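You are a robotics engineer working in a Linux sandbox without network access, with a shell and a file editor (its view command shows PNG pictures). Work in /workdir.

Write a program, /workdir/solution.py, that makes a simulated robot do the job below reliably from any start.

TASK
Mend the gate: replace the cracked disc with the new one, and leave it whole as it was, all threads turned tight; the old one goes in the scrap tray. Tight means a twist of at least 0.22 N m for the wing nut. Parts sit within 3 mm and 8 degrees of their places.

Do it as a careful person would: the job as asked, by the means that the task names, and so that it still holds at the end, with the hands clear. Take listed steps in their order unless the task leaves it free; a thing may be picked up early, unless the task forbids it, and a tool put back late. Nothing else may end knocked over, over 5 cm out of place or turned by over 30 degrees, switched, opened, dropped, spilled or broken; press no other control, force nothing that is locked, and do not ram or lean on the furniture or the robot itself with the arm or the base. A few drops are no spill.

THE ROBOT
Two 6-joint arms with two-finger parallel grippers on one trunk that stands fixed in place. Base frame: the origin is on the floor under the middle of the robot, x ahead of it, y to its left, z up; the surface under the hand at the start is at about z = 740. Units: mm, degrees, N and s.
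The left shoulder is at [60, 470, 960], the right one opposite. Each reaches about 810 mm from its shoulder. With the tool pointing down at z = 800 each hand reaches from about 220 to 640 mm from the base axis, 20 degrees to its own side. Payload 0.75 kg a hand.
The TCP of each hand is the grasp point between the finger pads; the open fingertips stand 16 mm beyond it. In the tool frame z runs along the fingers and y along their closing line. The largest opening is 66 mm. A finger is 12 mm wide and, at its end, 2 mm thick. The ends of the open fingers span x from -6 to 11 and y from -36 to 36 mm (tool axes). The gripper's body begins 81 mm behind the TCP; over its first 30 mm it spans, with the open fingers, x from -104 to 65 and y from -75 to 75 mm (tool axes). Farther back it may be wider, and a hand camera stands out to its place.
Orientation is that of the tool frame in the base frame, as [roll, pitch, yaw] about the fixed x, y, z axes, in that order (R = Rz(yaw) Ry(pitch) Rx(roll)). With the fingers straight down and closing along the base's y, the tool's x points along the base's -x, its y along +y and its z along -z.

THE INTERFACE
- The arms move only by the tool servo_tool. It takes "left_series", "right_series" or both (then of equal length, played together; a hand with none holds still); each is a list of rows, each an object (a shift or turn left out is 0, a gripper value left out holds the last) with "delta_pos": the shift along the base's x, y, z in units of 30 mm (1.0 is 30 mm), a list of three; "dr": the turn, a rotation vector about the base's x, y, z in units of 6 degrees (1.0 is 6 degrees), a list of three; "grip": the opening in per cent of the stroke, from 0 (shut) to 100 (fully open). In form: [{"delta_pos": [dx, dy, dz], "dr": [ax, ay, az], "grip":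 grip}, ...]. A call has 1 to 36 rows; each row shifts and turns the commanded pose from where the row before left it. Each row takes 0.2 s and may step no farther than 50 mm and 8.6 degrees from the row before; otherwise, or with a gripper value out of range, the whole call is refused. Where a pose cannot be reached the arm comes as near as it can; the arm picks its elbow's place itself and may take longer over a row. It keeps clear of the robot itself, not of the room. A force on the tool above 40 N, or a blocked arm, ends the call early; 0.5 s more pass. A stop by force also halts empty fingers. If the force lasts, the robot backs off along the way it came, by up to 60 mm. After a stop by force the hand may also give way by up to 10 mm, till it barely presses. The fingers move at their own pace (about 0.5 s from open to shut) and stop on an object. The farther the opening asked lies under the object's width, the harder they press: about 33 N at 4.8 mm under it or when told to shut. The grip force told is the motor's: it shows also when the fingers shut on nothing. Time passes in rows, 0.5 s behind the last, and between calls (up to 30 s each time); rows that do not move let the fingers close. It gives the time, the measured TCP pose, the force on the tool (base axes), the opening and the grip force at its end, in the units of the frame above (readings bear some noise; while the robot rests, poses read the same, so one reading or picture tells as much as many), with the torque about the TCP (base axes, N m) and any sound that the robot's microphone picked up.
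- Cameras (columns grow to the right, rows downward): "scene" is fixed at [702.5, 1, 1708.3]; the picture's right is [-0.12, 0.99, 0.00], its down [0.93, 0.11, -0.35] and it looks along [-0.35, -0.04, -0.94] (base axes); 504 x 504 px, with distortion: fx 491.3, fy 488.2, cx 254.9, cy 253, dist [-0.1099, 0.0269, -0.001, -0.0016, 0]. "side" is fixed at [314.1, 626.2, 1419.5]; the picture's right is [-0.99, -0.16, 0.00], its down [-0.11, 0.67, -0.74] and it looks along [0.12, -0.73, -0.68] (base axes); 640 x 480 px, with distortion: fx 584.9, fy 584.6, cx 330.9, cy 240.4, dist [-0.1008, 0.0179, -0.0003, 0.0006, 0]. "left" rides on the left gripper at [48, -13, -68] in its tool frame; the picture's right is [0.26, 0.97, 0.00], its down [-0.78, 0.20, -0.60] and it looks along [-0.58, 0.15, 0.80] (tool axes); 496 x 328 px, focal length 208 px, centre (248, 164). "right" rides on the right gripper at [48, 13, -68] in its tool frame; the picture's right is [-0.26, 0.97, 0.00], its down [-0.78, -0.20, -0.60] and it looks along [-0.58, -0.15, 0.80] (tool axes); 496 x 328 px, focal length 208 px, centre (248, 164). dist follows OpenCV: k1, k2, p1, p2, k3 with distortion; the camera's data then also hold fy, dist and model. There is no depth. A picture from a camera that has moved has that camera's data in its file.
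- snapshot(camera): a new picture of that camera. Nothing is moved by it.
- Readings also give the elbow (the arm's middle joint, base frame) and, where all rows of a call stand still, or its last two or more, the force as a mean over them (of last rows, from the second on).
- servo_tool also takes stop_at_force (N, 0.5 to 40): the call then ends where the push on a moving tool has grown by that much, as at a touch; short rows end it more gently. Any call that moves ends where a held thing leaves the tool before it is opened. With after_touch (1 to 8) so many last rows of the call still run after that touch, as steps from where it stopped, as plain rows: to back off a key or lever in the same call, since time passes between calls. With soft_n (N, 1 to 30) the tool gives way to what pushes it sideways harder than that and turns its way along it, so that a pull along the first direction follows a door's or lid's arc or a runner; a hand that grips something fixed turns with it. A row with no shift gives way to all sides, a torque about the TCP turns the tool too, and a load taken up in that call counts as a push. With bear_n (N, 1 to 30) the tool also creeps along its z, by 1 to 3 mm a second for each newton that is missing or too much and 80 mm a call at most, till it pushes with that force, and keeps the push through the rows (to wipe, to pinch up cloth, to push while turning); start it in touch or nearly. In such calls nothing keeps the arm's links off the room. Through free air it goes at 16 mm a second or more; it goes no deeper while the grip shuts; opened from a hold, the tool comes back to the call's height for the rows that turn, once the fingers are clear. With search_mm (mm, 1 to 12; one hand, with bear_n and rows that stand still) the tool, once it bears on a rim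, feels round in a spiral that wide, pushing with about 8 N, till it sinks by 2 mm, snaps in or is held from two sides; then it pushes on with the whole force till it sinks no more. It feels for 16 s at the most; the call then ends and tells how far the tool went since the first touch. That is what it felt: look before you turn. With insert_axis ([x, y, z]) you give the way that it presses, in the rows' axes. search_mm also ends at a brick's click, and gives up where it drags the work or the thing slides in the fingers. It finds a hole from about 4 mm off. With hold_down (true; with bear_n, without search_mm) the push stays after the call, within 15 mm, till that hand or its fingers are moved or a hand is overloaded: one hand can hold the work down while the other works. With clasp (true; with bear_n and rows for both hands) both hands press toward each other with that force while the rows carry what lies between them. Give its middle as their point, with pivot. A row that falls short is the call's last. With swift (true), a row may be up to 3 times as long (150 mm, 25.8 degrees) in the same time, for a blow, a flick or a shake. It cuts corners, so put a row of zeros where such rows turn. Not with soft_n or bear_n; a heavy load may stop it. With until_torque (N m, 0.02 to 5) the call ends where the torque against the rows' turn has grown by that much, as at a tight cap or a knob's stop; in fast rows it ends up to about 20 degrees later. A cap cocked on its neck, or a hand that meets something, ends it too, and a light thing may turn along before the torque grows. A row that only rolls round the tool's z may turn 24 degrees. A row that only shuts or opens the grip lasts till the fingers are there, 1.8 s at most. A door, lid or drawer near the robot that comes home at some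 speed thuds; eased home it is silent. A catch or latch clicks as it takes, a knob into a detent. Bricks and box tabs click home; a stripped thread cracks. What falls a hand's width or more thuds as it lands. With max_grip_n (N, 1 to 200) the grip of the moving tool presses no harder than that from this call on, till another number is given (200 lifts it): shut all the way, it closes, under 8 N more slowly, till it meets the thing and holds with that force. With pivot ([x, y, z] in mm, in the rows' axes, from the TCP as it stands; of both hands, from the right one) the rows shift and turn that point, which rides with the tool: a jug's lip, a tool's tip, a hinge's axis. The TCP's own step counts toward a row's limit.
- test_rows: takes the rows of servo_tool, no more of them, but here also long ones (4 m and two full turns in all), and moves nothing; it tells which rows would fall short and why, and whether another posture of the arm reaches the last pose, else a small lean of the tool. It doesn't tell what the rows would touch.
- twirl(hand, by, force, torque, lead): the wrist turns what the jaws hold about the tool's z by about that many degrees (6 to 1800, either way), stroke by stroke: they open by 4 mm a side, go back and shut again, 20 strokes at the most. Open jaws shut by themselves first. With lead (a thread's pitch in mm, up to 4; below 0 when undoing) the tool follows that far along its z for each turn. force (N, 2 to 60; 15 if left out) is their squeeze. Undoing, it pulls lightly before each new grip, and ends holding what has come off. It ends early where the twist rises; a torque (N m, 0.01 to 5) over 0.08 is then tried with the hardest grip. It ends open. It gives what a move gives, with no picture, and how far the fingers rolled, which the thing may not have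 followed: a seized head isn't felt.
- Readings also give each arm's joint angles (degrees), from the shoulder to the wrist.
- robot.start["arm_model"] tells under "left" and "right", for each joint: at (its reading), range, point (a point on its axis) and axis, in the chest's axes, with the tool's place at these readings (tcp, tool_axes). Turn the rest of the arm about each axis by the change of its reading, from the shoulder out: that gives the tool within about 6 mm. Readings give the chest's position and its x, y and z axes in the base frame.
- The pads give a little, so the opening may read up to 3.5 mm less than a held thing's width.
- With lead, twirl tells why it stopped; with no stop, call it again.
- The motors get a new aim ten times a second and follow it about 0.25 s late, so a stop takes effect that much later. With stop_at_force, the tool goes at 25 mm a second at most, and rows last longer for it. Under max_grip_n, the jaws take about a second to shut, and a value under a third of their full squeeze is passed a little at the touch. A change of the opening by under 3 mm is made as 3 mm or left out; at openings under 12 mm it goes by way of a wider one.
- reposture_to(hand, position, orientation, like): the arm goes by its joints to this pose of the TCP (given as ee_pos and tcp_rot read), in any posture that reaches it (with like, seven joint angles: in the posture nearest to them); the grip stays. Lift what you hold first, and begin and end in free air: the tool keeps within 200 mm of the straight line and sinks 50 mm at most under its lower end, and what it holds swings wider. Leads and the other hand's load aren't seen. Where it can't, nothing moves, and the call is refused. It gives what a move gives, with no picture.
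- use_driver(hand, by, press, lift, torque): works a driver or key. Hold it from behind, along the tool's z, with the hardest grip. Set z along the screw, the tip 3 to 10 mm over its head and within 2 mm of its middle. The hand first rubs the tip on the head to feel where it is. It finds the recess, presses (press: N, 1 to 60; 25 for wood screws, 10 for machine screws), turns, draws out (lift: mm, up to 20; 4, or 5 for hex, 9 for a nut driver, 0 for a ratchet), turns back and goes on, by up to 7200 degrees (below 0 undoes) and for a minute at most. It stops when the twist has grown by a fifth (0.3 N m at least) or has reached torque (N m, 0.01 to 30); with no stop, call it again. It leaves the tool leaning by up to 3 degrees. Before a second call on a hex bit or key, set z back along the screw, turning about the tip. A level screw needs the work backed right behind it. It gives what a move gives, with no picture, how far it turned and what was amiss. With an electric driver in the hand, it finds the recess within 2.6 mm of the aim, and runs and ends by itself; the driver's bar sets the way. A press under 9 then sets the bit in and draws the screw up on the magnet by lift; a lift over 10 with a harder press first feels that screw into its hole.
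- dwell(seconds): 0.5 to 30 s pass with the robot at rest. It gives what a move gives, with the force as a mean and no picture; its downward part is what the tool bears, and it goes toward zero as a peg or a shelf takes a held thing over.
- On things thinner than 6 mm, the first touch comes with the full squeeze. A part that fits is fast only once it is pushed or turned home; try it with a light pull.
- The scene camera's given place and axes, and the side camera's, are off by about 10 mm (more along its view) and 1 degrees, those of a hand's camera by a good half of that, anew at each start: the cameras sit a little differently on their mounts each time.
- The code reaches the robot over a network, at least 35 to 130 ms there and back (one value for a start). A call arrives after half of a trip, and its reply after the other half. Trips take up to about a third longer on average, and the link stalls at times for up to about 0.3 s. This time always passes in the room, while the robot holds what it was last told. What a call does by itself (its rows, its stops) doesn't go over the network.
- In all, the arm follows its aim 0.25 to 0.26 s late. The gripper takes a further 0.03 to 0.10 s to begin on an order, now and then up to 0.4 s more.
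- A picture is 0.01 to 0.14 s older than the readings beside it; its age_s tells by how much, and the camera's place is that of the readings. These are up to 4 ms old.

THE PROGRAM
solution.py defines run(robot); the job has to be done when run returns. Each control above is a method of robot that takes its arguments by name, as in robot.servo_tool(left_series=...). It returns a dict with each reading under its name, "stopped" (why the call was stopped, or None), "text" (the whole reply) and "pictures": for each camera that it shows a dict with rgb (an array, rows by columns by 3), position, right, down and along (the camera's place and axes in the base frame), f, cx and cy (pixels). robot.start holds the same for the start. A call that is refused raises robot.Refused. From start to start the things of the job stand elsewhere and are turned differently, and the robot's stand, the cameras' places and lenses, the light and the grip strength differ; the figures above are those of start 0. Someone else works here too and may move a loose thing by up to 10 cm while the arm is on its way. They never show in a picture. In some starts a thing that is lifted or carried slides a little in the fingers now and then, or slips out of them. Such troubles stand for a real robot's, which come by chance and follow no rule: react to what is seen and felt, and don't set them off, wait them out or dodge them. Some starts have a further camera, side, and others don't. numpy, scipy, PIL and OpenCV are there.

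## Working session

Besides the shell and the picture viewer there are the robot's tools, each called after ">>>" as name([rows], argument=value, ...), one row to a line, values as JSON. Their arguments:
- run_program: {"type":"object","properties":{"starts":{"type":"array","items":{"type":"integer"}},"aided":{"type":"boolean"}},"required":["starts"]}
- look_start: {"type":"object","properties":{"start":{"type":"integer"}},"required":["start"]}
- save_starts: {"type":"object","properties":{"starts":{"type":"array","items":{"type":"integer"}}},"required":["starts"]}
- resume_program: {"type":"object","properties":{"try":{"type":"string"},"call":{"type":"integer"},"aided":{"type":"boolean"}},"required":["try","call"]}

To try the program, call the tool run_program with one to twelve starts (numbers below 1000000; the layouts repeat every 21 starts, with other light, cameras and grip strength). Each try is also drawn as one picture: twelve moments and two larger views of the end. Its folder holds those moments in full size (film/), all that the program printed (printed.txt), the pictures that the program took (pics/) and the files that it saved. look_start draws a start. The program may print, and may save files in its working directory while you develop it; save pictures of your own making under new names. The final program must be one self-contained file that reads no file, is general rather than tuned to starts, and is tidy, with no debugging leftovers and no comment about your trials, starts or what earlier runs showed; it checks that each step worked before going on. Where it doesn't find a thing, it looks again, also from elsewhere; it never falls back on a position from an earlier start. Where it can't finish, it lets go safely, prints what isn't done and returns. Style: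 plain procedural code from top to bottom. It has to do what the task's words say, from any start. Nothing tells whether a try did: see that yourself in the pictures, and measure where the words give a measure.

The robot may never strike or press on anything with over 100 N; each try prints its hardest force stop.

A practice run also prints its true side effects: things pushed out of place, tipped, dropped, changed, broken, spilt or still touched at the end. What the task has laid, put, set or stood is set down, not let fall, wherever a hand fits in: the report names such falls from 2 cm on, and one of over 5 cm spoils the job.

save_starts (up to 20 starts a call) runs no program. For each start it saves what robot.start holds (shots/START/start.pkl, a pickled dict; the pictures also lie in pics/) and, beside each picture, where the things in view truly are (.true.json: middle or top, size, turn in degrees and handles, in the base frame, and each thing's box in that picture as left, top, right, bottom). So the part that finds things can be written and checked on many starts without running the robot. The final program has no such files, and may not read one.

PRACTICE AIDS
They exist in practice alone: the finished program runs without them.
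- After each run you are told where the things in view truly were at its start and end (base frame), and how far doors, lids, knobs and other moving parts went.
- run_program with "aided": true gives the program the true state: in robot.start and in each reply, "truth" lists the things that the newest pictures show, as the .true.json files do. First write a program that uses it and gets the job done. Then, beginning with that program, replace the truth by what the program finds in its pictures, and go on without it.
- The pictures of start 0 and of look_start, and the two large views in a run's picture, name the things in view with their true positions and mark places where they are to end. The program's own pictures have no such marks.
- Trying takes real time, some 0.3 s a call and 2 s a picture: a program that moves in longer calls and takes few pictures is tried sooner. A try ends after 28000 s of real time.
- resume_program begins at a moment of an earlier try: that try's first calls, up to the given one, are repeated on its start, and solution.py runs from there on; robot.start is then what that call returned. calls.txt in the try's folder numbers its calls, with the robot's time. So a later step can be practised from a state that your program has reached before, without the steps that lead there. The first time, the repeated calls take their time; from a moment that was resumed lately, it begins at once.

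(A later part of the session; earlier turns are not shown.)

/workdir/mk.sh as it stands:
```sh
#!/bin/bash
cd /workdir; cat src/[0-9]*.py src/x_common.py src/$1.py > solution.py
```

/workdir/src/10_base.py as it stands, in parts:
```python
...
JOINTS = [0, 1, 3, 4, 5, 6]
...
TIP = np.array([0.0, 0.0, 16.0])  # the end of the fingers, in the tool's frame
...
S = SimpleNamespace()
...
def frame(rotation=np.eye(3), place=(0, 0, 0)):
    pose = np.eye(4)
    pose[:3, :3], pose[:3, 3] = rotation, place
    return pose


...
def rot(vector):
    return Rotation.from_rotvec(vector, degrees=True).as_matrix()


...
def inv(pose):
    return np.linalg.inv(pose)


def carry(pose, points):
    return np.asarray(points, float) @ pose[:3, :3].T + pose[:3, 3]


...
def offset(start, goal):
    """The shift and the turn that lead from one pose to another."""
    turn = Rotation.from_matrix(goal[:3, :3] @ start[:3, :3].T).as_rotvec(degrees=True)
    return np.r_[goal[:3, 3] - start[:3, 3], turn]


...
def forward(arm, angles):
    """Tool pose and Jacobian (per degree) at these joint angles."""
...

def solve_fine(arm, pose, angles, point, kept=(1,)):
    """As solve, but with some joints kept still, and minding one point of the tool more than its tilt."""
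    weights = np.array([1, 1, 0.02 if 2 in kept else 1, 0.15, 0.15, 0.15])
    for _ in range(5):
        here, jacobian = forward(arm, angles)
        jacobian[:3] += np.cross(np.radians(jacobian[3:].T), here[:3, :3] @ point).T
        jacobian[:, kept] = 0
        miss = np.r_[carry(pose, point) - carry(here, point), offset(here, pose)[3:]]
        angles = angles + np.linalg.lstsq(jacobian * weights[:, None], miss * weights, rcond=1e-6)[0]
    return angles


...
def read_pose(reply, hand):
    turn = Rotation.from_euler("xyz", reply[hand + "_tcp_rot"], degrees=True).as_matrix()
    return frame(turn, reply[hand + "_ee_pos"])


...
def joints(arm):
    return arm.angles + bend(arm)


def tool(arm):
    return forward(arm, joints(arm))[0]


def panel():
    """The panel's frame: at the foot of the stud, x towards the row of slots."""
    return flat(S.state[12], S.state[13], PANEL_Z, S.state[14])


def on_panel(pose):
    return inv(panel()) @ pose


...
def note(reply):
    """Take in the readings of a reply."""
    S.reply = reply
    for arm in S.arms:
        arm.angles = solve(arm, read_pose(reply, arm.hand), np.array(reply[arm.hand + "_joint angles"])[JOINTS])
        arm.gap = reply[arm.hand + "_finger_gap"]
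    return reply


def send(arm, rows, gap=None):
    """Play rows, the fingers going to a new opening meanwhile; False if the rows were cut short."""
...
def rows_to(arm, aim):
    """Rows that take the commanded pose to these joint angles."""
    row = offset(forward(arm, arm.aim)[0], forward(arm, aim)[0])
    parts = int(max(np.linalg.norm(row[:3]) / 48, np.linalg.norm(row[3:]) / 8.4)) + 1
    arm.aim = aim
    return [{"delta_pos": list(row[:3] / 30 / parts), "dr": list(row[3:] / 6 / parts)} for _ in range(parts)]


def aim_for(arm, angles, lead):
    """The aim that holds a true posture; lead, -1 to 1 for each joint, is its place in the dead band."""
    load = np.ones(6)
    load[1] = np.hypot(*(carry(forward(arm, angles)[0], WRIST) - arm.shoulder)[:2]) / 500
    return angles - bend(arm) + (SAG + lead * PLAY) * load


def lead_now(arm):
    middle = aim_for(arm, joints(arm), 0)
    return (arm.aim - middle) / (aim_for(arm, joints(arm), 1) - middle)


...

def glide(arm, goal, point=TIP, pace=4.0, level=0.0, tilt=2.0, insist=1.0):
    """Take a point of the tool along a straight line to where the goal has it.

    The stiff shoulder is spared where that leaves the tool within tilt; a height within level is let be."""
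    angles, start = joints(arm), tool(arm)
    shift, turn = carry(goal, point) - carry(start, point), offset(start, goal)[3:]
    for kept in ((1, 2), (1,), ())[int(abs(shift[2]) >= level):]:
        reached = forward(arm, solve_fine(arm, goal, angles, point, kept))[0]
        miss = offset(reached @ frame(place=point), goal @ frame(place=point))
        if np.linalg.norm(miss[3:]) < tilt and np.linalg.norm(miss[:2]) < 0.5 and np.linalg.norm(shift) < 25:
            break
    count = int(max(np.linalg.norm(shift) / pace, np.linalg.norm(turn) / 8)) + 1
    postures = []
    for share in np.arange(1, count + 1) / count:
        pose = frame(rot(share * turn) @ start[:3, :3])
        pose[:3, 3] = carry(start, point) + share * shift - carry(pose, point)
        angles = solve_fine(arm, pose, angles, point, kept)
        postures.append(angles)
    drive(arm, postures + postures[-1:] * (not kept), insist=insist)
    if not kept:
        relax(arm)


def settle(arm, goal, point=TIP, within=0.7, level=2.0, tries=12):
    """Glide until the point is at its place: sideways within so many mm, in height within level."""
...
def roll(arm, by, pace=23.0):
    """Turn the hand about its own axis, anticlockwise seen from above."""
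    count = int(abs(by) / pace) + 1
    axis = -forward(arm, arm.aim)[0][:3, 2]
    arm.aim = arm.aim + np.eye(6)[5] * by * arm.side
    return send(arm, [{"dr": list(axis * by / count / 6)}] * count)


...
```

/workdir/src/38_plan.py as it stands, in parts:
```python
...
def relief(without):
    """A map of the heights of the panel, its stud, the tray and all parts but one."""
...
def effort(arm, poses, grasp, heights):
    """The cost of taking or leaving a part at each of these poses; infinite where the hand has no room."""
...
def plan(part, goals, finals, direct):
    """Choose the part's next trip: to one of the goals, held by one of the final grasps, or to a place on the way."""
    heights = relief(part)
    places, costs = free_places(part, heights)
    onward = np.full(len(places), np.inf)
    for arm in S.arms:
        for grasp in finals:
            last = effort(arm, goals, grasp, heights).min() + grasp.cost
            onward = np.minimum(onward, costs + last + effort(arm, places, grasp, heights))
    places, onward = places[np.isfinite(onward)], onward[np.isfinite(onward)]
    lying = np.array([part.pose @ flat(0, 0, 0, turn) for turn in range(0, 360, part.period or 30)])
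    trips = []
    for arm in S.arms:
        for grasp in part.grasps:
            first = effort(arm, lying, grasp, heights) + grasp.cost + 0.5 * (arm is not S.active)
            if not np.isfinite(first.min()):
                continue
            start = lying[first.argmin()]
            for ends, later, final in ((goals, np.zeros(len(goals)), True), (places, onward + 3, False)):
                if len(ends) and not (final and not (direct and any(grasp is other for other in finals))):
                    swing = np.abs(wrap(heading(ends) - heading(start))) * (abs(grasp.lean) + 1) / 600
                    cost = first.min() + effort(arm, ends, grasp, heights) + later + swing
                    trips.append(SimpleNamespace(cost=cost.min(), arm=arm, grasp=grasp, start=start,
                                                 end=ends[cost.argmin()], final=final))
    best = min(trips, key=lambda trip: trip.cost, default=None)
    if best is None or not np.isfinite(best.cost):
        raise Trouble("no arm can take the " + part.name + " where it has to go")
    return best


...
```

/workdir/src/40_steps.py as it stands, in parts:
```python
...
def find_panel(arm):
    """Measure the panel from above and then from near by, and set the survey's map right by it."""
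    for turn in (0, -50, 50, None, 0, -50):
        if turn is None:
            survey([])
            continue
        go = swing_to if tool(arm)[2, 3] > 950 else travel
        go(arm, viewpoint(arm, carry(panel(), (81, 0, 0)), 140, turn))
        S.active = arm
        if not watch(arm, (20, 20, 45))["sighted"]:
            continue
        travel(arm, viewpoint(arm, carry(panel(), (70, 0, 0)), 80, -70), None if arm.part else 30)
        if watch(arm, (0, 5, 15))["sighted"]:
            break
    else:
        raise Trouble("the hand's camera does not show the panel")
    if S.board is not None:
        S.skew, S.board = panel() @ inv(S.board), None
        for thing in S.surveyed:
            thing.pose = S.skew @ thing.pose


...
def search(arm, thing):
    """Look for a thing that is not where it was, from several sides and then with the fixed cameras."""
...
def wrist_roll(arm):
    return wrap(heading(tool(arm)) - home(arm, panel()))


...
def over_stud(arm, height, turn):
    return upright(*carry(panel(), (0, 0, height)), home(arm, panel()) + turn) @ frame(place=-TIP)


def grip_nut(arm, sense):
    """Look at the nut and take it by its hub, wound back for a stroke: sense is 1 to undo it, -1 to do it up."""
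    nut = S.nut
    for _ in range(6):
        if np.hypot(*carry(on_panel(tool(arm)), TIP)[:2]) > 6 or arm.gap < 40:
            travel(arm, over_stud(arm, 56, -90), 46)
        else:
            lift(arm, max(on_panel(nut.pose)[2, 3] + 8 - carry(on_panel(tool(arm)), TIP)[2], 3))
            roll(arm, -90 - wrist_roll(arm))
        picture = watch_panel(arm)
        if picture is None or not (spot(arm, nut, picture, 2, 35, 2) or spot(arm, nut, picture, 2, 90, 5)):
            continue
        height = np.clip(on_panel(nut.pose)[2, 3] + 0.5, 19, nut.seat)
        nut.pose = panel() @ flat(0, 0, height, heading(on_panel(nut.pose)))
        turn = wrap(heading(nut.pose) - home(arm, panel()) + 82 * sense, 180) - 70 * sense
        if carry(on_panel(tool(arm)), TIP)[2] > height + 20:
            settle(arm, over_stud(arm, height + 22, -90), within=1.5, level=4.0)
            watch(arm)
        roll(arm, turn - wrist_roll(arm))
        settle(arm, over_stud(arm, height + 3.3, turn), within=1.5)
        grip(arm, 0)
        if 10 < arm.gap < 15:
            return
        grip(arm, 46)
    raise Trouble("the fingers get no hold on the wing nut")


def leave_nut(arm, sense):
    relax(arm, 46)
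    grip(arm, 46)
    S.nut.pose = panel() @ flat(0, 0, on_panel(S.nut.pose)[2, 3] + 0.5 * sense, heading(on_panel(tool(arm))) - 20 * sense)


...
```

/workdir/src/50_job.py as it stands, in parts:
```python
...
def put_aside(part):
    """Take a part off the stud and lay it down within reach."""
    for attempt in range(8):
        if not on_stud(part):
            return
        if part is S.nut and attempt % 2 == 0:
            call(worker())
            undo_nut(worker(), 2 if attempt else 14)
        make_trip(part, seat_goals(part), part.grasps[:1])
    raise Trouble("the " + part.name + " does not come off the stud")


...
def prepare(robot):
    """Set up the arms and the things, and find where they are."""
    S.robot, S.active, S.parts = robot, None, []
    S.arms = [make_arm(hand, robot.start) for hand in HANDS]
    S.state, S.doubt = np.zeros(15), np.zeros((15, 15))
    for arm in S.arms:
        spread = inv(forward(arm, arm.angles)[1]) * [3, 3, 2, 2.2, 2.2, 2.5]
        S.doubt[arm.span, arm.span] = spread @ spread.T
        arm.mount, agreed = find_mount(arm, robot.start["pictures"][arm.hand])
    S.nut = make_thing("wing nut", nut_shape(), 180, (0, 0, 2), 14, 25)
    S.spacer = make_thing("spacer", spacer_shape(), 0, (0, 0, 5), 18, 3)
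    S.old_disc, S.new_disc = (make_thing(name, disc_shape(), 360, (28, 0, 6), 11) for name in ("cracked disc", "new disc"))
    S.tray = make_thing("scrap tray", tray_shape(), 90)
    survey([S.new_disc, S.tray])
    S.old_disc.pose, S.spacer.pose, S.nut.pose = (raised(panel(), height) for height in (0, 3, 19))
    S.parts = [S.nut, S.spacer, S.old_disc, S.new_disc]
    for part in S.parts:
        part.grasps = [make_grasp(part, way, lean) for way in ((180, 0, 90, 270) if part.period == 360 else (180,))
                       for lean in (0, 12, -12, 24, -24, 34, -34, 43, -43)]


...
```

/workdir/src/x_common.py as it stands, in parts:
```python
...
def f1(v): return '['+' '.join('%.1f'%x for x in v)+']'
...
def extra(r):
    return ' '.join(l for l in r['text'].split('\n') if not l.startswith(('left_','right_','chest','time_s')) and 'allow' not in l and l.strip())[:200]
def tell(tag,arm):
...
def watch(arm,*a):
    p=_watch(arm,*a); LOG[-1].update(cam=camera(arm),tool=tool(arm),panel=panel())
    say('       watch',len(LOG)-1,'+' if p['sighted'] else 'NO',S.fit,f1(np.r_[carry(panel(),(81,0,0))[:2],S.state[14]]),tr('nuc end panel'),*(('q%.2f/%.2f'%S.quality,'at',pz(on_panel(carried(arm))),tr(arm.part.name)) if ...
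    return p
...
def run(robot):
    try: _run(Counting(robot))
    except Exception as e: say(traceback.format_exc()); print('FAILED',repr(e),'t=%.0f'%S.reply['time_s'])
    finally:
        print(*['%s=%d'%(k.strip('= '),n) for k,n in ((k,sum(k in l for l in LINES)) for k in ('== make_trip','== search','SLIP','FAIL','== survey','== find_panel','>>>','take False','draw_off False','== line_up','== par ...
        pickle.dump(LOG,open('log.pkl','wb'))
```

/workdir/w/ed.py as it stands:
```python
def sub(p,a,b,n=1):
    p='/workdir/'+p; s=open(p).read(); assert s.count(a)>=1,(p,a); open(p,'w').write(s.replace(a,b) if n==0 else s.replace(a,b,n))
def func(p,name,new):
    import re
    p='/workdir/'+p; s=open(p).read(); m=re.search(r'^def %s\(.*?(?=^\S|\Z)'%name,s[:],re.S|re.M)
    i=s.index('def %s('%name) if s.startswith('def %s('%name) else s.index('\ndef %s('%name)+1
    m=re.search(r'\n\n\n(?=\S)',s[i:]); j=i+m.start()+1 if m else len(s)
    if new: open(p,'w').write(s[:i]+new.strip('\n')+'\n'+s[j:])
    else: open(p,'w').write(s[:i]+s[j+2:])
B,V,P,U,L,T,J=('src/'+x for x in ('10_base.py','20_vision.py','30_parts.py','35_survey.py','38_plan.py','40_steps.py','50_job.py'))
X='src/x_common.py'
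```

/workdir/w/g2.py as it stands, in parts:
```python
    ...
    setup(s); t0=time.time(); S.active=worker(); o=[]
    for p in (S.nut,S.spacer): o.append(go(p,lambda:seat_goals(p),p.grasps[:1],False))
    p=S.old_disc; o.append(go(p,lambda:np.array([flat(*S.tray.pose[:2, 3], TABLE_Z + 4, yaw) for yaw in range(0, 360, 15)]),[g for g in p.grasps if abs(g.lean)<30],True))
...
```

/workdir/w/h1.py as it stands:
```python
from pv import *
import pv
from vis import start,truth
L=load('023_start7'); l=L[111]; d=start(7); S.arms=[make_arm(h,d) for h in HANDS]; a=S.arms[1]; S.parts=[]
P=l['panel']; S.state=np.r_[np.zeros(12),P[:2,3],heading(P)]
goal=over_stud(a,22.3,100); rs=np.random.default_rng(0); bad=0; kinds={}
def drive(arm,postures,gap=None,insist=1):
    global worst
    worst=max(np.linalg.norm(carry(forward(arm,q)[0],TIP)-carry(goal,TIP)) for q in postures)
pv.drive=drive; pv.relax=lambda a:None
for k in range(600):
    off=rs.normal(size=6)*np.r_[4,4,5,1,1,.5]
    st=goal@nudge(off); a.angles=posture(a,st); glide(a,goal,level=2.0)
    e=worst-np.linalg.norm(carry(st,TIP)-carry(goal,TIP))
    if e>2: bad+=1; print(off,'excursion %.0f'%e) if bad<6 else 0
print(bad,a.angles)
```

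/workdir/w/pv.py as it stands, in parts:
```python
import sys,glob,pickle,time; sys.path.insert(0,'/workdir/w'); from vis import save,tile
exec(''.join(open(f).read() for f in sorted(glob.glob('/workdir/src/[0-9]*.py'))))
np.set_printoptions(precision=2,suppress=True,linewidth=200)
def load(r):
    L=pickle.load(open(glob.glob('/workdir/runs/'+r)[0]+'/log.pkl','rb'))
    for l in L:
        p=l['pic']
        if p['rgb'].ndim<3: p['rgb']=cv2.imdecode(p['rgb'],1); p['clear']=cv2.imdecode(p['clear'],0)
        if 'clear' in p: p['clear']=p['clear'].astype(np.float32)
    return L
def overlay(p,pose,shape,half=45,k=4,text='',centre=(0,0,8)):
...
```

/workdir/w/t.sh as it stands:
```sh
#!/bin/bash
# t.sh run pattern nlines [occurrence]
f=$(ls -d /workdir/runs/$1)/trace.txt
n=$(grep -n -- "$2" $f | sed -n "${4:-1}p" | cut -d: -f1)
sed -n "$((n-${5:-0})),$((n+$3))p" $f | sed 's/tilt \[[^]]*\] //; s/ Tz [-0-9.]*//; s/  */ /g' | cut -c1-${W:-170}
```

```bash
cd /workdir/w; python - <<'E'
from ed import *
func(B,'solve_fine','')
func(B,'solve','''
def solve(arm, pose, angles, point=TIP, kept=(), crook=15.0):
    """Joint angles near the given ones that put the tool at the pose.

    The kept joints stay still and the elbow bent by crook; where that hinders, the tool leans about the point."""
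    weights = np.array([1, 1, 0.02 if 2 in kept else 1, 0.15, 0.15, 0.15, 0.1])
    for _ in range(60):
        here, jacobian = forward(arm, angles)
        jacobian[:3] += np.cross(np.radians(jacobian[3:].T), here[:3, :3] @ point).T
        jacobian = np.vstack([jacobian, np.eye(6)[2] * (angles[2] < crook)]) * weights[:, None]
        jacobian[:, kept] = 0
        miss = np.r_[offset(here @ frame(place=point), pose @ frame(place=point)), max(crook - angles[2], 0)]
        step = np.linalg.solve(jacobian.T @ jacobian + 1e-4 * np.eye(6), jacobian.T @ (miss * weights))
        angles = angles + step / max(1, np.abs(step).max() / 8)
        if np.abs(step).max() < 0.002:
            break
    return angles
''')
sub(B,'''        arm.angles = solve(arm, read_pose(reply, arm.hand), np.array(reply[arm.hand + "_joint angles"])[JOINTS])
''','''        angles = np.array(reply[arm.hand + "_joint angles"])[JOINTS]
        arm.angles = solve(arm, read_pose(reply, arm.hand), angles, crook=angles[2] - 2)
''')
func(B,'glide','''
def glide(arm, goal, point=TIP, pace=4.0, level=0.0, tilt=2.0, insist=1.0):
    """Take a point of the tool along a straight line to where the goal has it.

    The stiff shoulder is spared where that leaves the tool within tilt; a height within level is let be."""
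    start, mark = tool(arm), frame(place=point)
    shift, turn = np.split(offset(start @ mark, goal @ mark), 2)
    count = int(max(np.linalg.norm(shift) / pace, np.linalg.norm(turn) / 8)) + 1
    marks = [frame(rot(share * turn) @ start[:3, :3], carry(start, point) + share * shift)
             for share in np.arange(1, count + 1) / count]
    for kept in ((1, 2), (1,), ())[int(abs(shift[2]) >= level):]:
        postures = [joints(arm)]
        for pose in marks:
            postures.append(solve(arm, pose @ inv(mark), postures[-1], point, kept))
            miss = offset(forward(arm, postures[-1])[0] @ mark, pose)
            if kept and (np.linalg.norm(miss[:2]) > 0.5 or np.linalg.norm(miss[3:]) > tilt):
                break
        else:
            break
    drive(arm, postures[1:] + postures[-1:] * (not kept), insist=insist)
    if not kept:
        relax(arm)
''')
func(B,'relax','''
def relax(arm, leads=(1, 0, 1, 1, 1, 1)):
    """Aim the shoulder at the middle of its dead band, where it does not creep; the others keep so much lead."""
    send(arm, rows_to(arm, aim_for(arm, joints(arm), np.clip(lead_now(arm), -1, 1) * leads)))
''')
sub(T,"    relax(arm, 46)\n","    relax(arm, 0)\n")
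sub(T,'''        if carry(on_panel(tool(arm)), TIP)[2] > height + 20:
            settle(arm, over_stud(arm, height + 22, -90), within=1.5, level=4.0)
            watch(arm)
        roll(arm, turn - wrist_roll(arm))
        settle(arm, over_stud(arm, height + 3.3, turn), within=1.5)
''','''        tip = carry(on_panel(tool(arm)), TIP)
        if tip[2] > height + 20 or np.hypot(*tip[:2]) > 4:
            settle(arm, over_stud(arm, min(tip[2], height + 22), -90), within=1.5, level=4.0)
            watch(arm)
        roll(arm, turn - wrist_roll(arm))
        goal = over_stud(arm, height + 3.3, turn)
        homeward = np.clip(goal[:2, 1] @ (S.origin - panel()[:2, 3]) / 6, -2.5, 2.5)
        settle(arm, goal @ frame(place=(0, homeward, 0)), within=1.5)
''')
sub(T,'''    """Look at the nut and take it by its hub, wound back for a stroke: sense is 1 to undo it, -1 to do it up."""
''','''    """Look at the nut and take it by its hub, wound back for a stroke: sense is 1 to undo it, -1 to do it up.

    The fingers close a little off centre, so that they draw a panel that has crept back to its place."""
''')
sub(T,'''    if S.board is not None:
        S.skew''','''    if np.linalg.norm(panel()[:2, 3] - S.origin) > 35:
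        S.origin = panel()[:2, 3]
    if S.board is not None:
        S.skew''')
sub(J,"    S.robot, S.active, S.parts = robot, None, []\n","    S.robot, S.active, S.parts, S.origin = robot, None, [], np.zeros(2)\n")
sub(J,"part.grasps[:1]","part.grasps[:3]",0)
sub(L,"last = effort(arm, goals, grasp, heights).min() + grasp.cost\n","last = effort(arm, goals, grasp, heights).min() + grasp.cost + abs(grasp.lean) * fussy\n")
sub(L,"for ends, later, final in ((goals, np.zeros(len(goals)), True), (places, onward + 3, False)):","for ends, later, final in ((goals, abs(grasp.lean) * fussy, True), (places, onward + 3, False)):")
sub(L,"    heights = relief(part)\n    places, costs","    heights, fussy = relief(part), 0.3 * (len(goals) == 1)\n    places, costs")
sub(X,"and 'allow' not in l","and 'allow' not in l and 'stops so far' not in l")
sub(X,"getattr(S,'loads',[])[-5:]","f1(10*np.array(getattr(S,'loads',[])[-5:]))")
E
python h1.py; sed -i 's/grasps\[:1\]/grasps[:3]/g' g2.py; python g2.py | cut -c1-250
```

```text
0 [  47.77   73.52   14.63    0.72   87.83 -100.05]
0  l w180 l0 c7.5 r-46>-53@-91,-10,-17 | l w180 l0 c5.8 r-46>-42@-25,-76,0 | r w180 l12 c3.3 r142>64 | l w180 l0 c2.2 r-43>-44 | l w180 l0 c0.4 r-42>-46 | l w180 l0 c0.6 r-53>-17 1.8s
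1  l w180 l0 c6.1 r-34>-42@-24,69,0 | l w180 l0 c6.7 r-34>-42@-85,22,-17 | r w180 l0 c2.2 r147>96 | l w180 l-12 c7.5 r16>46@44,-63,0 l w180 l0 c0.5 r37>-33 | l w180 l0 c0.1 r-42>-34 | l w180 l0 c0.2 r-42>-4 3.3s
2  r w180 l0 c4.6 r155>115@74,60,0 | r w180 l0 c5.1 r155>120@84,1,0 | r w180 l0 c2.2 r154>107 | l w180 l-12 c8.0 r44>67@-13,-64,0 r w180 l0 c1.8 r63>154 | r w180 l0 c0.8 r120>155 | r w180 l0 c0.3 r115>125 3.0s
3  l w180 l0 c7.1 r-29>-35@-93,15,-17 | l w180 l0 c6.5 r-29>-23@-26,-72,0 | r w180 l12 c3.1 r124>64 | l w180 l0 c2.2 r-80>-27 | l w180 l0 c0.2 r-23>-29 | l w180 l0 c0.4 r-35>1 1.5s
4  l w180 l0 c6.6 r-45>-41@-20,-70,0 | l w180 l0 c6.6 r-45>-36@40,-79,0 | r w180 l12 c3.4 r143>84 | l w360 l-12 c10.1 r-70>-48@72,-5,0 l w180 l0 c2.5 r140>-43 | l w180 l0 c0.1 r-36>-45 | l w180 l0 c0.2 r-41>-16 2.2s
5  l w180 l0 c5.5 r-31>-39@-18,74,0 | l w180 l0 c4.8 r-31>-24@-27,-83,0 | l w180 l-12 c5.1 r-37>-26@64,-53,0 r w180 l0 c1.3 r132>81 | l w180 l0 c3.3 r132>-30 | l w180 l0 c0.1 r-24>-31 | l w180 l0 c0.3 r-39>-1 2.2s
6  l w180 l0 c4.7 r-63>-55@38,-78,0 | l w180 l0 c3.8 r-63>-61@-23,-80,0 | l w180 l-12 c6.4 r-70>-21@134,-66,0 r w180 l0 c1.5 r127>96 | l w180 l0 c1.4 r-18>-61 | l w180 l0 c0.1 r-61>-63 | l w180 l0 c0.2 r-55>-33 1.6s
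7  r w180 l0 c6.8 r137>130@93,0,0 | r w180 l0 c6.6 r137>137@67,-59,0 | r w180 l0 c0.9 r135>88 | l w0 l0 c9.6 r-77>6@-4,-57,0 r w180 l0 c2.4 r-74>135 | r w180 l0 c1.6 r137>137 | r w180 l0 c1.8 r130>107 1.4s
8  r w180 l0 c5.3 r158>117@93,62,0 | r w180 l0 c4.8 r128>120@125,19,0 | r w180 l0 c2.5 r157>98 | l w180 l-24 c10.1 r48>81@53,-54,0 r w180 l0 c2.0 r64>157 | r w180 l0 c1.0 r120>158 | r w180 l0 c0.3 r117>128 2.9s
9  r w180 l0 c5.5 r131>123@94,-4,0 | r w180 l0 c5.2 r131>129@69,-51,0 | r w180 l0 c0.1 r129>81 | l w360 l-12 c10.2 r5>27@-3,-60,0 r w180 l0 c1.7 r-95>129 | r w180 l0 c0.9 r129>131 | r w180 l0 c1.1 r123>101 1.3s
10  r w180 l0 c6.8 r138>127@100,36,0 | l w180 l0 c5.8 r-26>-35@-25,81,0 | r w180 l0 c2.2 r136>77 | l w180 l0 c1.9 r-59>-25 | l w180 l0 c0.9 r-35>-26 | r w180 l0 c2.0 r127>108 1.8s
11  r w180 l0 c4.2 r148>139@83,48,0 | r w180 l0 c4.2 r118>140@32,80,0 | r w180 l0 c1.4 r147>89 | l w90 l-24 c13.0 r-16>27@91,-47,0 r w180 l0 c1.9 r8>147 | r w180 l0 c0.5 r140>148 | r w180 l0 c0.2 r139>118 2.2s
12  l w180 l0 c4.9 r-52>-45@95,10,0 | l w180 l0 c4.2 r-52>-43@31,-79,0 | l w180 l0 c5.3 r-50>-7@125,-59,0 r w180 l0 c0.9 r122>93 | l w180 l0 c1.3 r20>-50 | l w180 l0 c0.1 r-43>-52 | l w180 l0 c0.2 r-45>-22 1.2s
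13  l w180 l0 c4.9 r-39>-33@-13,-77,0 | l w180 l0 c5.0 r-39>-30@47,-75,0 | l w180 l-24 c9.1 r-60>-36@134,-64,0 r w180 l0 c1.1 r128>88 | l w180 l0 c1.7 r-77>-38 | l w180 l0 c0.1 r-30>-39 | l w180 l0 c0.2 r-33>-10 1.1s
14  l w180 l0 c5.2 r-45>-50@9,78,0 | l w180 l0 c5.4 r-45>-39@-21,-81,0 | r w180 l12 c3.9 r152>56 | l w180 l0 c1.1 r-14>-42 | l w180 l0 c0.5 r-39>-45 | l w180 l0 c0.2 r-50>-15 2.0s
15  l w180 l0 c7.4 r-33>-42@-79,52,-17 | l w180 l0 c7.2 r-33>-38@-84,4,-17 | r w180 l12 c2.1 r129>64 | l w180 l0 c3.8 r136>-31 | l w180 l0 c0.4 r-38>-33 | l w180 l0 c0.6 r-42>-3 1.5s
16  r w180 l0 c7.0 r142>138@92,-28,0 | r w180 l0 c6.8 r142>134@84,31,0 | r w180 l0 c1.0 r140>81 | l w180 l0 c10.1 r69>-152@-10,-67,0 r w180 l0 c1.9 r-99>140 | r w180 l0 c1.7 r134>142 | r w180 l0 c1.8 r138>112 1.0s
17  l w180 l0 c6.0 r-18>-26@-17,77,0 | l w180 l0 c6.7 r-18>-24@-87,26,-17 | r w180 l12 c2.2 r116>64 | l w0 l34 c19.4 r129>119@82,2,0 r w180 l0 c2.5 r136>124 | l w180 l0 c0.6 r-24>-18 | l w180 l0 c0.6 r-26>12 2.2s
18  l w180 l0 c6.8 r-46>-56@-76,58,-17 | l w180 l0 c4.9 r-46>-41@-27,-81,0 | r w180 l12 c3.1 r144>71 | l w180 l0 c1.0 r-55>-44 | l w180 l0 c0.1 r-41>-46 | l w180 l0 c0.2 r-56>-16 2.2s
19  l w180 l0 c4.8 r-13>-20@32,77,0 | l w180 l0 c4.6 r-13>-23@-21,82,0 | l w180 l0 c5.1 r-13>-35@46,-58,0 r w180 l12 c2.2 r136>77 | l w180 l0 c0.9 r9>-13 | l w180 l0 c0.1 r-23>-13 | l w180 l0 c0.4 r-20>16 1.5s
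20  r w180 l0 c3.8 r131>121@94,28,0 | r w180 l0 c3.7 r131>122@52,71,0 | r w180 l0 c1.7 r129>68 | l w180 l0 c8.3 r-30>-134@-5,-64,0 r w180 l0 c1.6 r-100>129 | r w180 l0 c0.1 r122>131 | r w180 l0 c0.2 r121>101 2.2s
```

```bash
cd /workdir; ./mk.sh x12; cat > w/sum.py <<'E'
import re,sys,glob,numpy as np
for d in sorted(glob.glob('/workdir/runs/%s*'%sys.argv[1]),key=lambda d:(d.split('_')[0],int(d.split('start')[-1]))):
    try: L=open(d+'/trace.txt').read().split('\n')
    except: continue
    tw=[tuple(map(float,m.groups())) for l in L for m in [re.search(r'watch .*? TW (\S+) (\S+) \S+ y(\S+)',l)] if m]
    tw=np.array(tw); cr=np.linalg.norm(tw[:,:2]-tw[0,:2],axis=1)
    ev=[]; cur=None
    for i,l in enumerate(L):
        if l.startswith('== put_on') or l.startswith('== put_aside') or l.startswith('== scrap') or l.startswith('== do_up'): cur=l.split()[-1][:4]
        for k,n in (('== search','search'),('SLIP','SLIP'),('take False','take!'),('draw_off False','draw!'),('line_up False','line!'),('== park','park'),('settle!','settle!'),('heard','heard'),('out of reach','reach'),('stopped in','STOP')):
            if k in l: ev.append('%s:%s@%d'%(cur,n,i+1))
    lu=[]; 
    for l in L:
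        if l.startswith('== thread_on'): lu.append(0)
        if l.startswith('== line_up'): lu[-1]+=1
    print(d.split('/')[-1],'creep max %.0f end %.0f yaw %.0f'%(cr.max(),cr[-1],np.abs(tw[:,2]-tw[0,2]).max()),'tries',lu,'NO',sum(' NO ' in l for l in L),' '.join(ev[:12]))
E
python w/sum.py 023
```

```text
023_start3 creep max 15 end 15 yaw 1 tries [] NO 12 nut:settle!@166
023_start4 creep max 9 end 9 yaw 2 tries [1, 1, 1] NO 9 nut:STOP@34
023_start6 creep max 28 end 28 yaw 3 tries [1, 1, 1] NO 6 
023_start7 creep max 611 end 611 yaw 10 tries [1, 1, 2] NO 11 disc:search@288 righ:heard@623 righ:reach@624 righ:reach@625 righ:settle!@626
023_start8 creep max 21 end 13 yaw 2 tries [1, 2, 1] NO 12 
023_start10 creep max 29 end 27 yaw 3 tries [1, 1, 1] NO 11 disc:search@290
023_start11 creep max 73 end 73 yaw 15 tries [1, 1, 1] NO 7 nut:settle!@28
023_start17 creep max 33 end 33 yaw 6 tries [1, 1, 1] NO 14 
```

>>> run_program(starts=[3,7,11,12,13,14,15,16,18,19], aided=true)

```text
start 3: the program ran to its end; ended at 683 s after 623 calls; force stops 0; side effects: none; picture: runs/024_start3/film.png
truly, at the start (base frame, mm): nuc end panel middle [441.0, -35.0, 763.0], turned -78.0 degrees; new disc middle [525.0, 226.0, 749.0], turned -111.0 degrees; spacer middle [424.0, 45.0, 768.0], turned -78.0 degrees; wing nut middle [424.0, 45.0, 786.0], turned -78.0 degrees; cracked disc middle [424.0, 45.0, 766.0], turned -78.0 degrees; scrap top [425.0, -295.0, 744.0], turned -90.0 degrees; scrap tray middle [425.0, -295.0, 755.0], turned -90.0 degrees
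truly, at the end (base frame, mm): nuc end panel middle [426.0, -14.0, 763.0], turned -74.0 degrees; new disc middle [404.0, 64.0, 766.0], turned -75.0 degrees; spacer middle [404.0, 64.0, 768.0], turned -130.0 degrees; wing nut middle [404.0, 64.0, 786.0], turned 102.0 degrees; cracked disc middle [425.0, -298.0, 753.0], turned -61.0 degrees; scrap top [425.0, -295.0, 744.0], turned -90.0 degrees; honey section middle [320.0, -665.0, 794.0], turned -88.0 degrees; honey section middle [408.0, -669.0, 794.0], turned -91.0 degrees; honey section middle [496.0, -665.0, 794.0], turned -89.0 degrees; scrap tray middle [425.0, -295.0, 755.0], turned -90.0 degrees; honey section middle [584.0, -669.0, 794.0], turned -92.0 degrees
The gate is mended.
make_trip=8 survey=1 find_panel=3 line_up=3 [1.4 2.0 3.0 4.1 4.7]

start 7: the program ran to its end; ended at 787 s after 645 calls; force stops 0; side effects: none; picture: runs/024_start7/film.png
truly, at the start (base frame, mm): nuc end panel middle [454.0, -112.0, 763.0], turned -89.0 degrees; new disc middle [504.0, 154.0, 749.0], turned 70.0 degrees; spacer middle [454.0, -31.0, 768.0], turned -89.0 degrees; wing nut middle [454.0, -31.0, 786.0], turned -89.0 degrees; cracked disc middle [454.0, -31.0, 766.0], turned -89.0 degrees; scrap top [475.0, -345.0, 744.0], turned -90.0 degrees; scrap tray middle [475.0, -345.0, 755.0], turned -90.0 degrees
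truly, at the end (base frame, mm): nuc end panel middle [446.0, -119.0, 763.0], turned -91.0 degrees; new disc middle [448.0, -38.0, 766.0], turned -92.0 degrees; spacer middle [447.0, -38.0, 768.0], turned -157.0 degrees; wing nut middle [447.0, -38.0, 786.0], turned -97.0 degrees; cracked disc middle [474.0, -346.0, 753.0], turned -74.0 degrees; scrap top [475.0, -345.0, 744.0], turned -90.0 degrees; honey section middle [370.0, -715.0, 794.0], turned -88.0 degrees; scrap tray middle [475.0, -345.0, 755.0], turned -90.0 degrees; honey section middle [458.0, -719.0, 794.0], turned -91.0 degrees; honey section middle [546.0, -715.0, 794.0], turned -89.0 degrees; honey section middle [634.0, -719.0, 794.0], turned -92.0 degrees
The gate is mended.
make_trip=9 survey=1 find_panel=3 line_up=3 [2.0 2.4 3.2 4.0 5.0]

start 11: the program ran to its end; ended at 822 s after 749 calls; force stops 0; side effects: none; picture: runs/024_start11/film.png
truly, at the start (base frame, mm): nuc end panel middle [372.0, -117.0, 763.0], turned -95.0 degrees; new disc middle [571.0, 71.0, 749.0], turned 44.0 degrees; spacer middle [379.0, -37.0, 768.0], turned -95.0 degrees; wing nut middle [379.0, -37.0, 786.0], turned -95.0 degrees; cracked disc middle [379.0, -37.0, 766.0], turned -95.0 degrees; scrap top [425.0, -345.0, 744.0], turned -90.0 degrees; scrap tray middle [425.0, -345.0, 755.0], turned -90.0 degrees; entrance gate leaflet middle [798.0, -190.0, 873.0], turned -82.0 degrees
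truly, at the end (base frame, mm): nuc end panel middle [367.0, -113.0, 763.0], turned -96.0 degrees; new disc middle [376.0, -33.0, 766.0], turned -95.0 degrees; spacer middle [375.0, -33.0, 768.0], turned -121.0 degrees; wing nut middle [375.0, -32.0, 786.0], turned -103.0 degrees; cracked disc middle [427.0, -345.0, 753.0], turned -74.0 degrees; scrap top [425.0, -345.0, 744.0], turned -90.0 degrees; scrap tray middle [425.0, -345.0, 755.0], turned -90.0 degrees; honey section middle [320.0, -715.0, 794.0], turned -88.0 degrees; honey section middle [408.0, -719.0, 794.0], turned -91.0 degrees; honey section middle [496.0, -715.0, 794.0], turned -89.0 degrees; honey section middle [584.0, -719.0, 794.0], turned -92.0 degrees
The gate is mended.
make_trip=10 survey=1 find_panel=3 line_up=5 [0.8 2.2 2.9 4.0 5.0]

start 12: the program ran to its end; ended at 709 s after 636 calls; force stops 0; side effects: none; picture: runs/024_start12/film.png
truly, at the start (base frame, mm): nuc end panel middle [411.0, 60.0, 763.0], turned -95.0 degrees; new disc middle [509.0, 262.0, 749.0], turned -4.0 degrees; spacer middle [418.0, 140.0, 768.0], turned -95.0 degrees; wing nut middle [418.0, 140.0, 786.0], turned -95.0 degrees; cracked disc middle [418.0, 140.0, 766.0], turned -95.0 degrees; scrap top [425.0, -195.0, 744.0], turned -90.0 degrees; scrap tray middle [425.0, -195.0, 755.0], turned -90.0 degrees
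truly, at the end (base frame, mm): nuc end panel middle [408.0, 71.0, 763.0], turned -93.0 degrees; new disc middle [413.0, 152.0, 766.0], turned -94.0 degrees; spacer middle [413.0, 152.0, 768.0], turned -99.0 degrees; wing nut middle [412.0, 152.0, 786.0], turned -91.0 degrees; cracked disc middle [425.0, -196.0, 753.0], turned -58.0 degrees; scrap top [425.0, -195.0, 744.0], turned -90.0 degrees; honey section middle [320.0, -565.0, 794.0], turned -88.0 degrees; honey section middle [408.0, -569.0, 794.0], turned -91.0 degrees; honey section middle [496.0, -565.0, 794.0], turned -89.0 degrees; honey section middle [584.0, -569.0, 794.0], turned -92.0 degrees; scrap tray middle [425.0, -195.0, 755.0], turned -90.0 degrees; section crate middle [496.0, -790.0, 777.0], turned -90.0 degrees
The gate is mended.
make_trip=9 survey=1 find_panel=3 line_up=3 [0.2 1.9 2.4 3.7 3.7]

start 13: the program ran to its end; ended at 720 s after 650 calls; force stops 0; side effects: none; picture: runs/024_start13/film.png
truly, at the start (base frame, mm): nuc end panel middle [488.0, 23.0, 763.0], turned -81.0 degrees; new disc middle [514.0, 288.0, 749.0], turned -102.0 degrees; spacer middle [475.0, 103.0, 768.0], turned -81.0 degrees; wing nut middle [475.0, 103.0, 786.0], turned -81.0 degrees; cracked disc middle [475.0, 103.0, 766.0], turned -81.0 degrees; scrap top [425.0, -245.0, 744.0], turned -90.0 degrees; scrap tray middle [425.0, -245.0, 755.0], turned -90.0 degrees
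truly, at the end (base frame, mm): nuc end panel middle [476.0, 36.0, 763.0], turned -82.0 degrees; new disc middle [465.0, 116.0, 766.0], turned -83.0 degrees; spacer middle [465.0, 117.0, 768.0], turned -98.0 degrees; wing nut middle [465.0, 117.0, 786.0], turned -99.0 degrees; cracked disc middle [425.0, -244.0, 753.0], turned -62.0 degrees; scrap top [425.0, -245.0, 744.0], turned -90.0 degrees; honey section middle [320.0, -615.0, 794.0], turned -88.0 degrees; honey section middle [408.0, -619.0, 794.0], turned -91.0 degrees; honey section middle [496.0, -615.0, 794.0], turned -89.0 degrees; honey section middle [584.0, -619.0, 794.0], turned -92.0 degrees; scrap tray middle [425.0, -245.0, 755.0], turned -90.0 degrees
The gate is mended.
make_trip=9 survey=1 find_panel=3 line_up=3 [2.0 2.9 3.3 4.1 3.8]

start 14: the program ran to its end; ended at 736 s after 630 calls; force stops 0; side effects: none; picture: runs/024_start14/film.png
truly, at the start (base frame, mm): nuc end panel middle [358.0, 6.0, 763.0], turned -96.0 degrees; new disc middle [399.0, 227.0, 749.0], turned -51.0 degrees; spacer middle [367.0, 86.0, 768.0], turned -96.0 degrees; wing nut middle [367.0, 86.0, 786.0], turned -96.0 degrees; cracked disc middle [367.0, 86.0, 766.0], turned -96.0 degrees; scrap top [375.0, -345.0, 744.0], turned -90.0 degrees; scrap tray middle [375.0, -345.0, 755.0], turned -90.0 degrees; entrance gate leaflet middle [720.0, -76.0, 873.0], turned -92.0 degrees
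truly, at the end (base frame, mm): nuc end panel middle [361.0, 18.0, 763.0], turned -98.0 degrees; new disc middle [372.0, 98.0, 766.0], turned -98.0 degrees; spacer middle [374.0, 98.0, 768.0], turned -138.0 degrees; wing nut middle [373.0, 98.0, 786.0], turned -108.0 degrees; cracked disc middle [376.0, -348.0, 753.0], turned -29.0 degrees; scrap top [375.0, -345.0, 744.0], turned -90.0 degrees; scrap tray middle [375.0, -345.0, 755.0], turned -90.0 degrees; honey section middle [358.0, -719.0, 794.0], turned -91.0 degrees; honey section middle [270.0, -715.0, 794.0], turned -88.0 degrees; honey section middle [446.0, -715.0, 794.0], turned -89.0 degrees; honey section middle [534.0, -719.0, 794.0], turned -92.0 degrees
The gate is mended.
make_trip=8 survey=1 find_panel=3 line_up=3 [2.1 2.4 3.3 3.8 4.1]

start 15: the program ran to its end; ended at 781 s after 666 calls; force stops 0; side effects: none; picture: runs/024_start15/film.png
truly, at the start (base frame, mm): nuc end panel middle [421.0, -50.0, 763.0], turned -84.0 degrees; new disc middle [570.0, 177.0, 749.0], turned 108.0 degrees; spacer middle [412.0, 31.0, 768.0], turned -84.0 degrees; wing nut middle [412.0, 31.0, 786.0], turned -84.0 degrees; cracked disc middle [412.0, 31.0, 766.0], turned -84.0 degrees; scrap top [425.0, -295.0, 744.0], turned -90.0 degrees; scrap tray middle [425.0, -295.0, 755.0], turned -90.0 degrees; entrance gate leaflet middle [802.0, -88.0, 873.0], turned -96.0 degrees
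truly, at the end (base frame, mm): nuc end panel middle [408.0, -37.0, 763.0], turned -89.0 degrees; new disc middle [407.0, 43.0, 766.0], turned -91.0 degrees; spacer middle [406.0, 44.0, 768.0], turned 163.0 degrees; wing nut middle [407.0, 44.0, 786.0], turned -106.0 degrees; cracked disc middle [428.0, -294.0, 753.0], turned -60.0 degrees; scrap top [425.0, -295.0, 744.0], turned -90.0 degrees; honey section middle [320.0, -665.0, 794.0], turned -88.0 degrees; honey section middle [408.0, -669.0, 794.0], turned -91.0 degrees; honey section middle [496.0, -665.0, 794.0], turned -89.0 degrees; scrap tray middle [425.0, -295.0, 755.0], turned -90.0 degrees; honey section middle [584.0, -669.0, 794.0], turned -92.0 degrees
The gate is mended.
make_trip=12 search=1 FAIL=1 survey=1 find_panel=5 line_up=3 [2.5 3.3 3.2 3.5 4.4]

start 16: the program ran to its end; ended at 782 s after 680 calls; force stops 0; side effects: none; picture: runs/024_start16/film.png
truly, at the start (base frame, mm): nuc end panel middle [473.0, -140.0, 763.0], turned -98.0 degrees; new disc middle [460.0, 132.0, 749.0], turned 32.0 degrees; spacer middle [485.0, -60.0, 768.0], turned -98.0 degrees; wing nut middle [485.0, -60.0, 786.0], turned -98.0 degrees; cracked disc middle [485.0, -60.0, 766.0], turned -98.0 degrees; scrap top [475.0, -395.0, 744.0], turned -90.0 degrees; scrap tray middle [475.0, -395.0, 755.0], turned -90.0 degrees
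truly, at the end (base frame, mm): nuc end panel middle [450.0, -153.0, 763.0], turned -99.0 degrees; new disc middle [463.0, -73.0, 766.0], turned -99.0 degrees; spacer middle [464.0, -74.0, 768.0], turned -101.0 degrees; wing nut middle [464.0, -73.0, 786.0], turned -117.0 degrees; cracked disc middle [474.0, -396.0, 753.0], turned -75.0 degrees; scrap top [475.0, -395.0, 744.0], turned -90.0 degrees; scrap tray middle [475.0, -395.0, 755.0], turned -90.0 degrees; honey section middle [370.0, -765.0, 794.0], turned -88.0 degrees; honey section middle [458.0, -769.0, 794.0], turned -91.0 degrees; honey section middle [546.0, -765.0, 794.0], turned -89.0 degrees
The gate is mended.
make_trip=10 survey=1 find_panel=3 line_up=4 [2.7 2.6 2.9 3.6 3.8]

start 18: the program ran to its end; ended at 713 s after 633 calls; force stops 0; side effects: none; picture: runs/024_start18/film.png
truly, at the start (base frame, mm): nuc end panel middle [409.0, -24.0, 763.0], turned -95.0 degrees; new disc middle [411.0, 173.0, 749.0], turned -98.0 degrees; spacer middle [415.0, 57.0, 768.0], turned -95.0 degrees; wing nut middle [415.0, 57.0, 786.0], turned -95.0 degrees; cracked disc middle [415.0, 57.0, 766.0], turned -95.0 degrees; scrap top [425.0, -245.0, 744.0], turned -90.0 degrees; scrap tray middle [425.0, -245.0, 755.0], turned -90.0 degrees; entrance gate leaflet middle [771.0, 75.0, 873.0], turned -106.0 degrees
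truly, at the end (base frame, mm): nuc end panel middle [403.0, -11.0, 763.0], turned -95.0 degrees; new disc middle [410.0, 69.0, 766.0], turned -94.0 degrees; spacer middle [409.0, 70.0, 768.0], turned -90.0 degrees; wing nut middle [410.0, 70.0, 786.0], turned -103.0 degrees; cracked disc middle [426.0, -248.0, 753.0], turned -59.0 degrees; scrap top [425.0, -245.0, 744.0], turned -90.0 degrees; honey section middle [320.0, -615.0, 794.0], turned -88.0 degrees; honey section middle [408.0, -619.0, 794.0], turned -91.0 degrees; honey section middle [496.0, -615.0, 794.0], turned -89.0 degrees; honey section middle [584.0, -619.0, 794.0], turned -92.0 degrees; scrap tray middle [425.0, -245.0, 755.0], turned -90.0 degrees
The gate is mended.
make_trip=8 survey=1 find_panel=3 line_up=3 [2.2 3.0 3.2 3.6 4.5]

start 19: the program ran to its end; ended at 528 s after 422 calls; force stops 0; side effects: none; picture: runs/024_start19/film.png
truly, at the start (base frame, mm): nuc end panel middle [464.0, 45.0, 763.0], turned -58.0 degrees; new disc middle [535.0, 285.0, 749.0], turned -12.0 degrees; spacer middle [421.0, 114.0, 768.0], turned -58.0 degrees; wing nut middle [421.0, 114.0, 786.0], turned -58.0 degrees; cracked disc middle [421.0, 114.0, 766.0], turned -58.0 degrees; scrap top [425.0, -195.0, 744.0], turned -90.0 degrees; scrap tray middle [425.0, -195.0, 755.0], turned -90.0 degrees
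truly, at the end (base frame, mm): nuc end panel middle [473.0, 36.0, 763.0], turned -59.0 degrees; new disc middle [431.0, 105.0, 766.0], turned -60.0 degrees; spacer middle [431.0, 105.0, 768.0], turned -25.0 degrees; wing nut middle [445.0, 91.0, 776.0], turned -109.0 degrees; cracked disc middle [429.0, -196.0, 753.0], turned -58.0 degrees; scrap top [425.0, -195.0, 744.0], turned -90.0 degrees; honey section middle [320.0, -565.0, 794.0], turned -88.0 degrees; honey section middle [408.0, -569.0, 794.0], turned -91.0 degrees; honey section middle [496.0, -565.0, 794.0], turned -89.0 degrees; honey section middle [584.0, -569.0, 794.0], turned -92.0 degrees; scrap tray middle [425.0, -195.0, 755.0], turned -90.0 degrees; section crate middle [496.0, -790.0, 777.0], turned -90.0 degrees
Stopped: no arm can take the wing nut where it has to go
Not done: the gate is not closed and tight
make_trip=10 search=1 FAIL=1 survey=1 find_panel=3 line_up=3 []
```

```bash
cd /workdir; python w/sum.py 024; W=200 w/t.sh 024_start19 "== thread_on" 45 3
```

```text
024_start3 creep max 26 end 26 yaw 5 tries [1, 1, 1] NO 13 spac:settle!@321
024_start7 creep max 13 end 11 yaw 2 tries [1, 1, 1] NO 11 
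024_start11 creep max 13 end 6 yaw 2 tries [1, 1, 3] NO 7 
024_start12 creep max 13 end 11 yaw 4 tries [1, 1, 1] NO 13 
024_start13 creep max 18 end 18 yaw 1 tries [1, 1, 1] NO 12 
024_start14 creep max 12 end 12 yaw 3 tries [1, 1, 1] NO 9 
024_start15 creep max 18 end 18 yaw 5 tries [1, 1, 1] NO 14 disc:search@282
024_start16 creep max 26 end 26 yaw 1 tries [1, 2, 1] NO 13 
024_start18 creep max 15 end 14 yaw 3 tries [1, 1, 1] NO 8 
024_start19 creep max 13 end 13 yaw 1 tries [1, 1, 1] NO 19 nut:search@412
== thread_on left
== line_up left
 481 #388 travel l [1.3 1.2 41.2] yaw -150 gap 12.9 Fz 0.1 part [-0.7 0.1 39.3 29.8 0.2]
 watch 86 + (5, 92, 93) [467.3 31.6 -60.9] TW 473 36 740 y-59 t0 q1.11/1.13 at [-4.1 1.2 40.0 30.1 0.6] T -4 -0 41 y-150 t1
 486 #394 settle l [2.2 1.1 35.1] yaw -150 gap 12.9 Fz 0.2 part [-0.1 -0.2 33.3 30.1 1.3]
 watch 87 + (0, 86, 88) [466.9 31.5 -60.6] TW 473 36 740 y-59 t0 q1.10/1.14 at [-0.5 -0.4 33.1 30.2 1.3] T -1 -1 34 y-150 t1
 489 #396 glide l [3.2 2.0 28.7] yaw -150 gap 12.9 Fz 0.2 part [0.7 0.6 27.0 30.2 2.3]
 watch 88 + (0, 75, 77) [467.0 31.4 -60.4] TW 473 36 740 y-59 t0 q1.05/1.09 at [0.5 0.4 27.0 30.1 2.2] T 0 -0 27 y-150 t2
 492 #399 glide l [6.6 2.7 30.9] yaw -150 gap 12.9 Fz -0.1 part [4.1 1.3 29.2 30.0 0.6]
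 watch 89 + (0, 73, 75) [466.5 31.8 -60.4] TW 473 36 740 y-59 t0 q1.06/1.12 at [4.4 1.4 29.6 30.0 0.5] T 4 1 30 y-150 t1
 493 #401 glide l [6.1 2.4 29.6] yaw -150 gap 12.9 Fz 5.4 part [3.6 1.0 27.9 29.9 0.8]
 watch 90 + (0, 71, 73) [466.3 31.7 -60.4] TW 473 36 740 y-59 t0 q1.06/1.09 at [3.5 1.1 28.0 29.9 0.8] T 3 0 29 y-150 t1
 495 #403 glide l [5.9 2.4 29.7] yaw -150 gap 12.9 Fz 8.3 part [3.4 1.0 28.0 30.0 1.0]
 watch 91 + (0, 72, 74) [466.3 31.7 -60.3] TW 473 36 740 y-59 t0 q1.03/1.03 at [3.4 1.0 28.2 30.0 1.0] T 3 0 28 y-150 t2
 497 #405 glide l [5.9 2.4 29.9] yaw -150 gap 12.9 Fz 8.3 part [3.4 1.0 28.2 29.9 1.4]
 watch 92 + (0, 70, 75) [466.0 31.8 -60.2] TW 473 36 740 y-59 t0 q1.06/1.08 at [3.5 1.0 29.0 30.0 1.4] T 3 0 28 y-150 t2
 499 #407 glide l [6.0 2.4 30.6] yaw -150 gap 12.9 Fz 11.8 part [3.6 1.0 29.0 30.0 1.9]
 watch 93 + (0, 72, 73) [466.1 31.7 -60.2] TW 473 36 740 y-59 t0 q1.05/1.11 at [3.3 1.0 27.9 29.9 1.9] T 3 0 28 y-150 t2
 500 #409 glide l [5.8 2.1 29.7] yaw -150 gap 12.9 Fz 13.1 part [3.3 0.9 27.8 29.9 2.0]
 watch 94 + (0, 72, 73) [466.2 31.6 -60.2] TW 473 36 740 y-59 t0 q1.08/1.09 at [3.3 1.0 28.0 29.9 2.0] T 3 0 28 y-150 t2
 502 #411 glide l [5.9 2.2 29.6] yaw -150 gap 12.9 Fz 12.9 part [3.4 1.0 27.8 30.2 2.2]
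 watch 95 + (0, 72, 73) [466.3 31.6 -60.3] TW 473 36 740 y-59 t0 q1.02/1.05 at [3.5 1.1 27.8 30.1 2.2] T 3 0 28 y-150 t2
 504 #413 grip l [2.4 1.1 24.9] yaw -150 gap 30.0 Fz 4.4 
 507 #415 lift l [4.3 1.8 53.3] yaw -150 gap 30.0 Fz -1.2 
 watch 96 + (0, 126, 129) [466.1 32.2 -60.2] TW 473 36 740 y-59 t0
 spot wing nut q0.40 FAIL [0.0 0.0 25.0 30.1 0.0] T 19 4 -1 y-50 t129
== search left wing nut
 511 #418 travel l [-7.9 10.9 97.9] yaw 135 gap 30.0 Fz -2.4 
 watch 97 + (0, 167, 168) [466.2 32.0 -60.2] TW 473 36 740 y-59 t0
 scan wing nut q0.84 [-48.1 -1.3 -15.8 90.2 0.0] T 19 4 -1 y-50 t129
== make_trip wing nut
Traceback (most recent call last):
 File "solution.py", line 1543, in mend
 try: _mend(todo)
 ~~~~~^^^^^^
 File "solution.py", line 1437, in mend
 put_on(S.nut)
 ~~~~~~^^^^^^^
 File "solution.py", line 1500, in w
 try: out=fn(*a,**k)
 ~~^^^^^^^^
 File "solution.py", line 1402, in put_on
 make_trip(part, seat_goals(part), part.grasps[:3], thread_on)
 ~~~~~~~~~^^^^^^^^^^^^^^^^^^^^^^^^^^^^^^^^^^^^^^^^^^^^^^^^^^^^
 File "solution.py", line 1500, in w
 try: out=fn(*a,**k)
```

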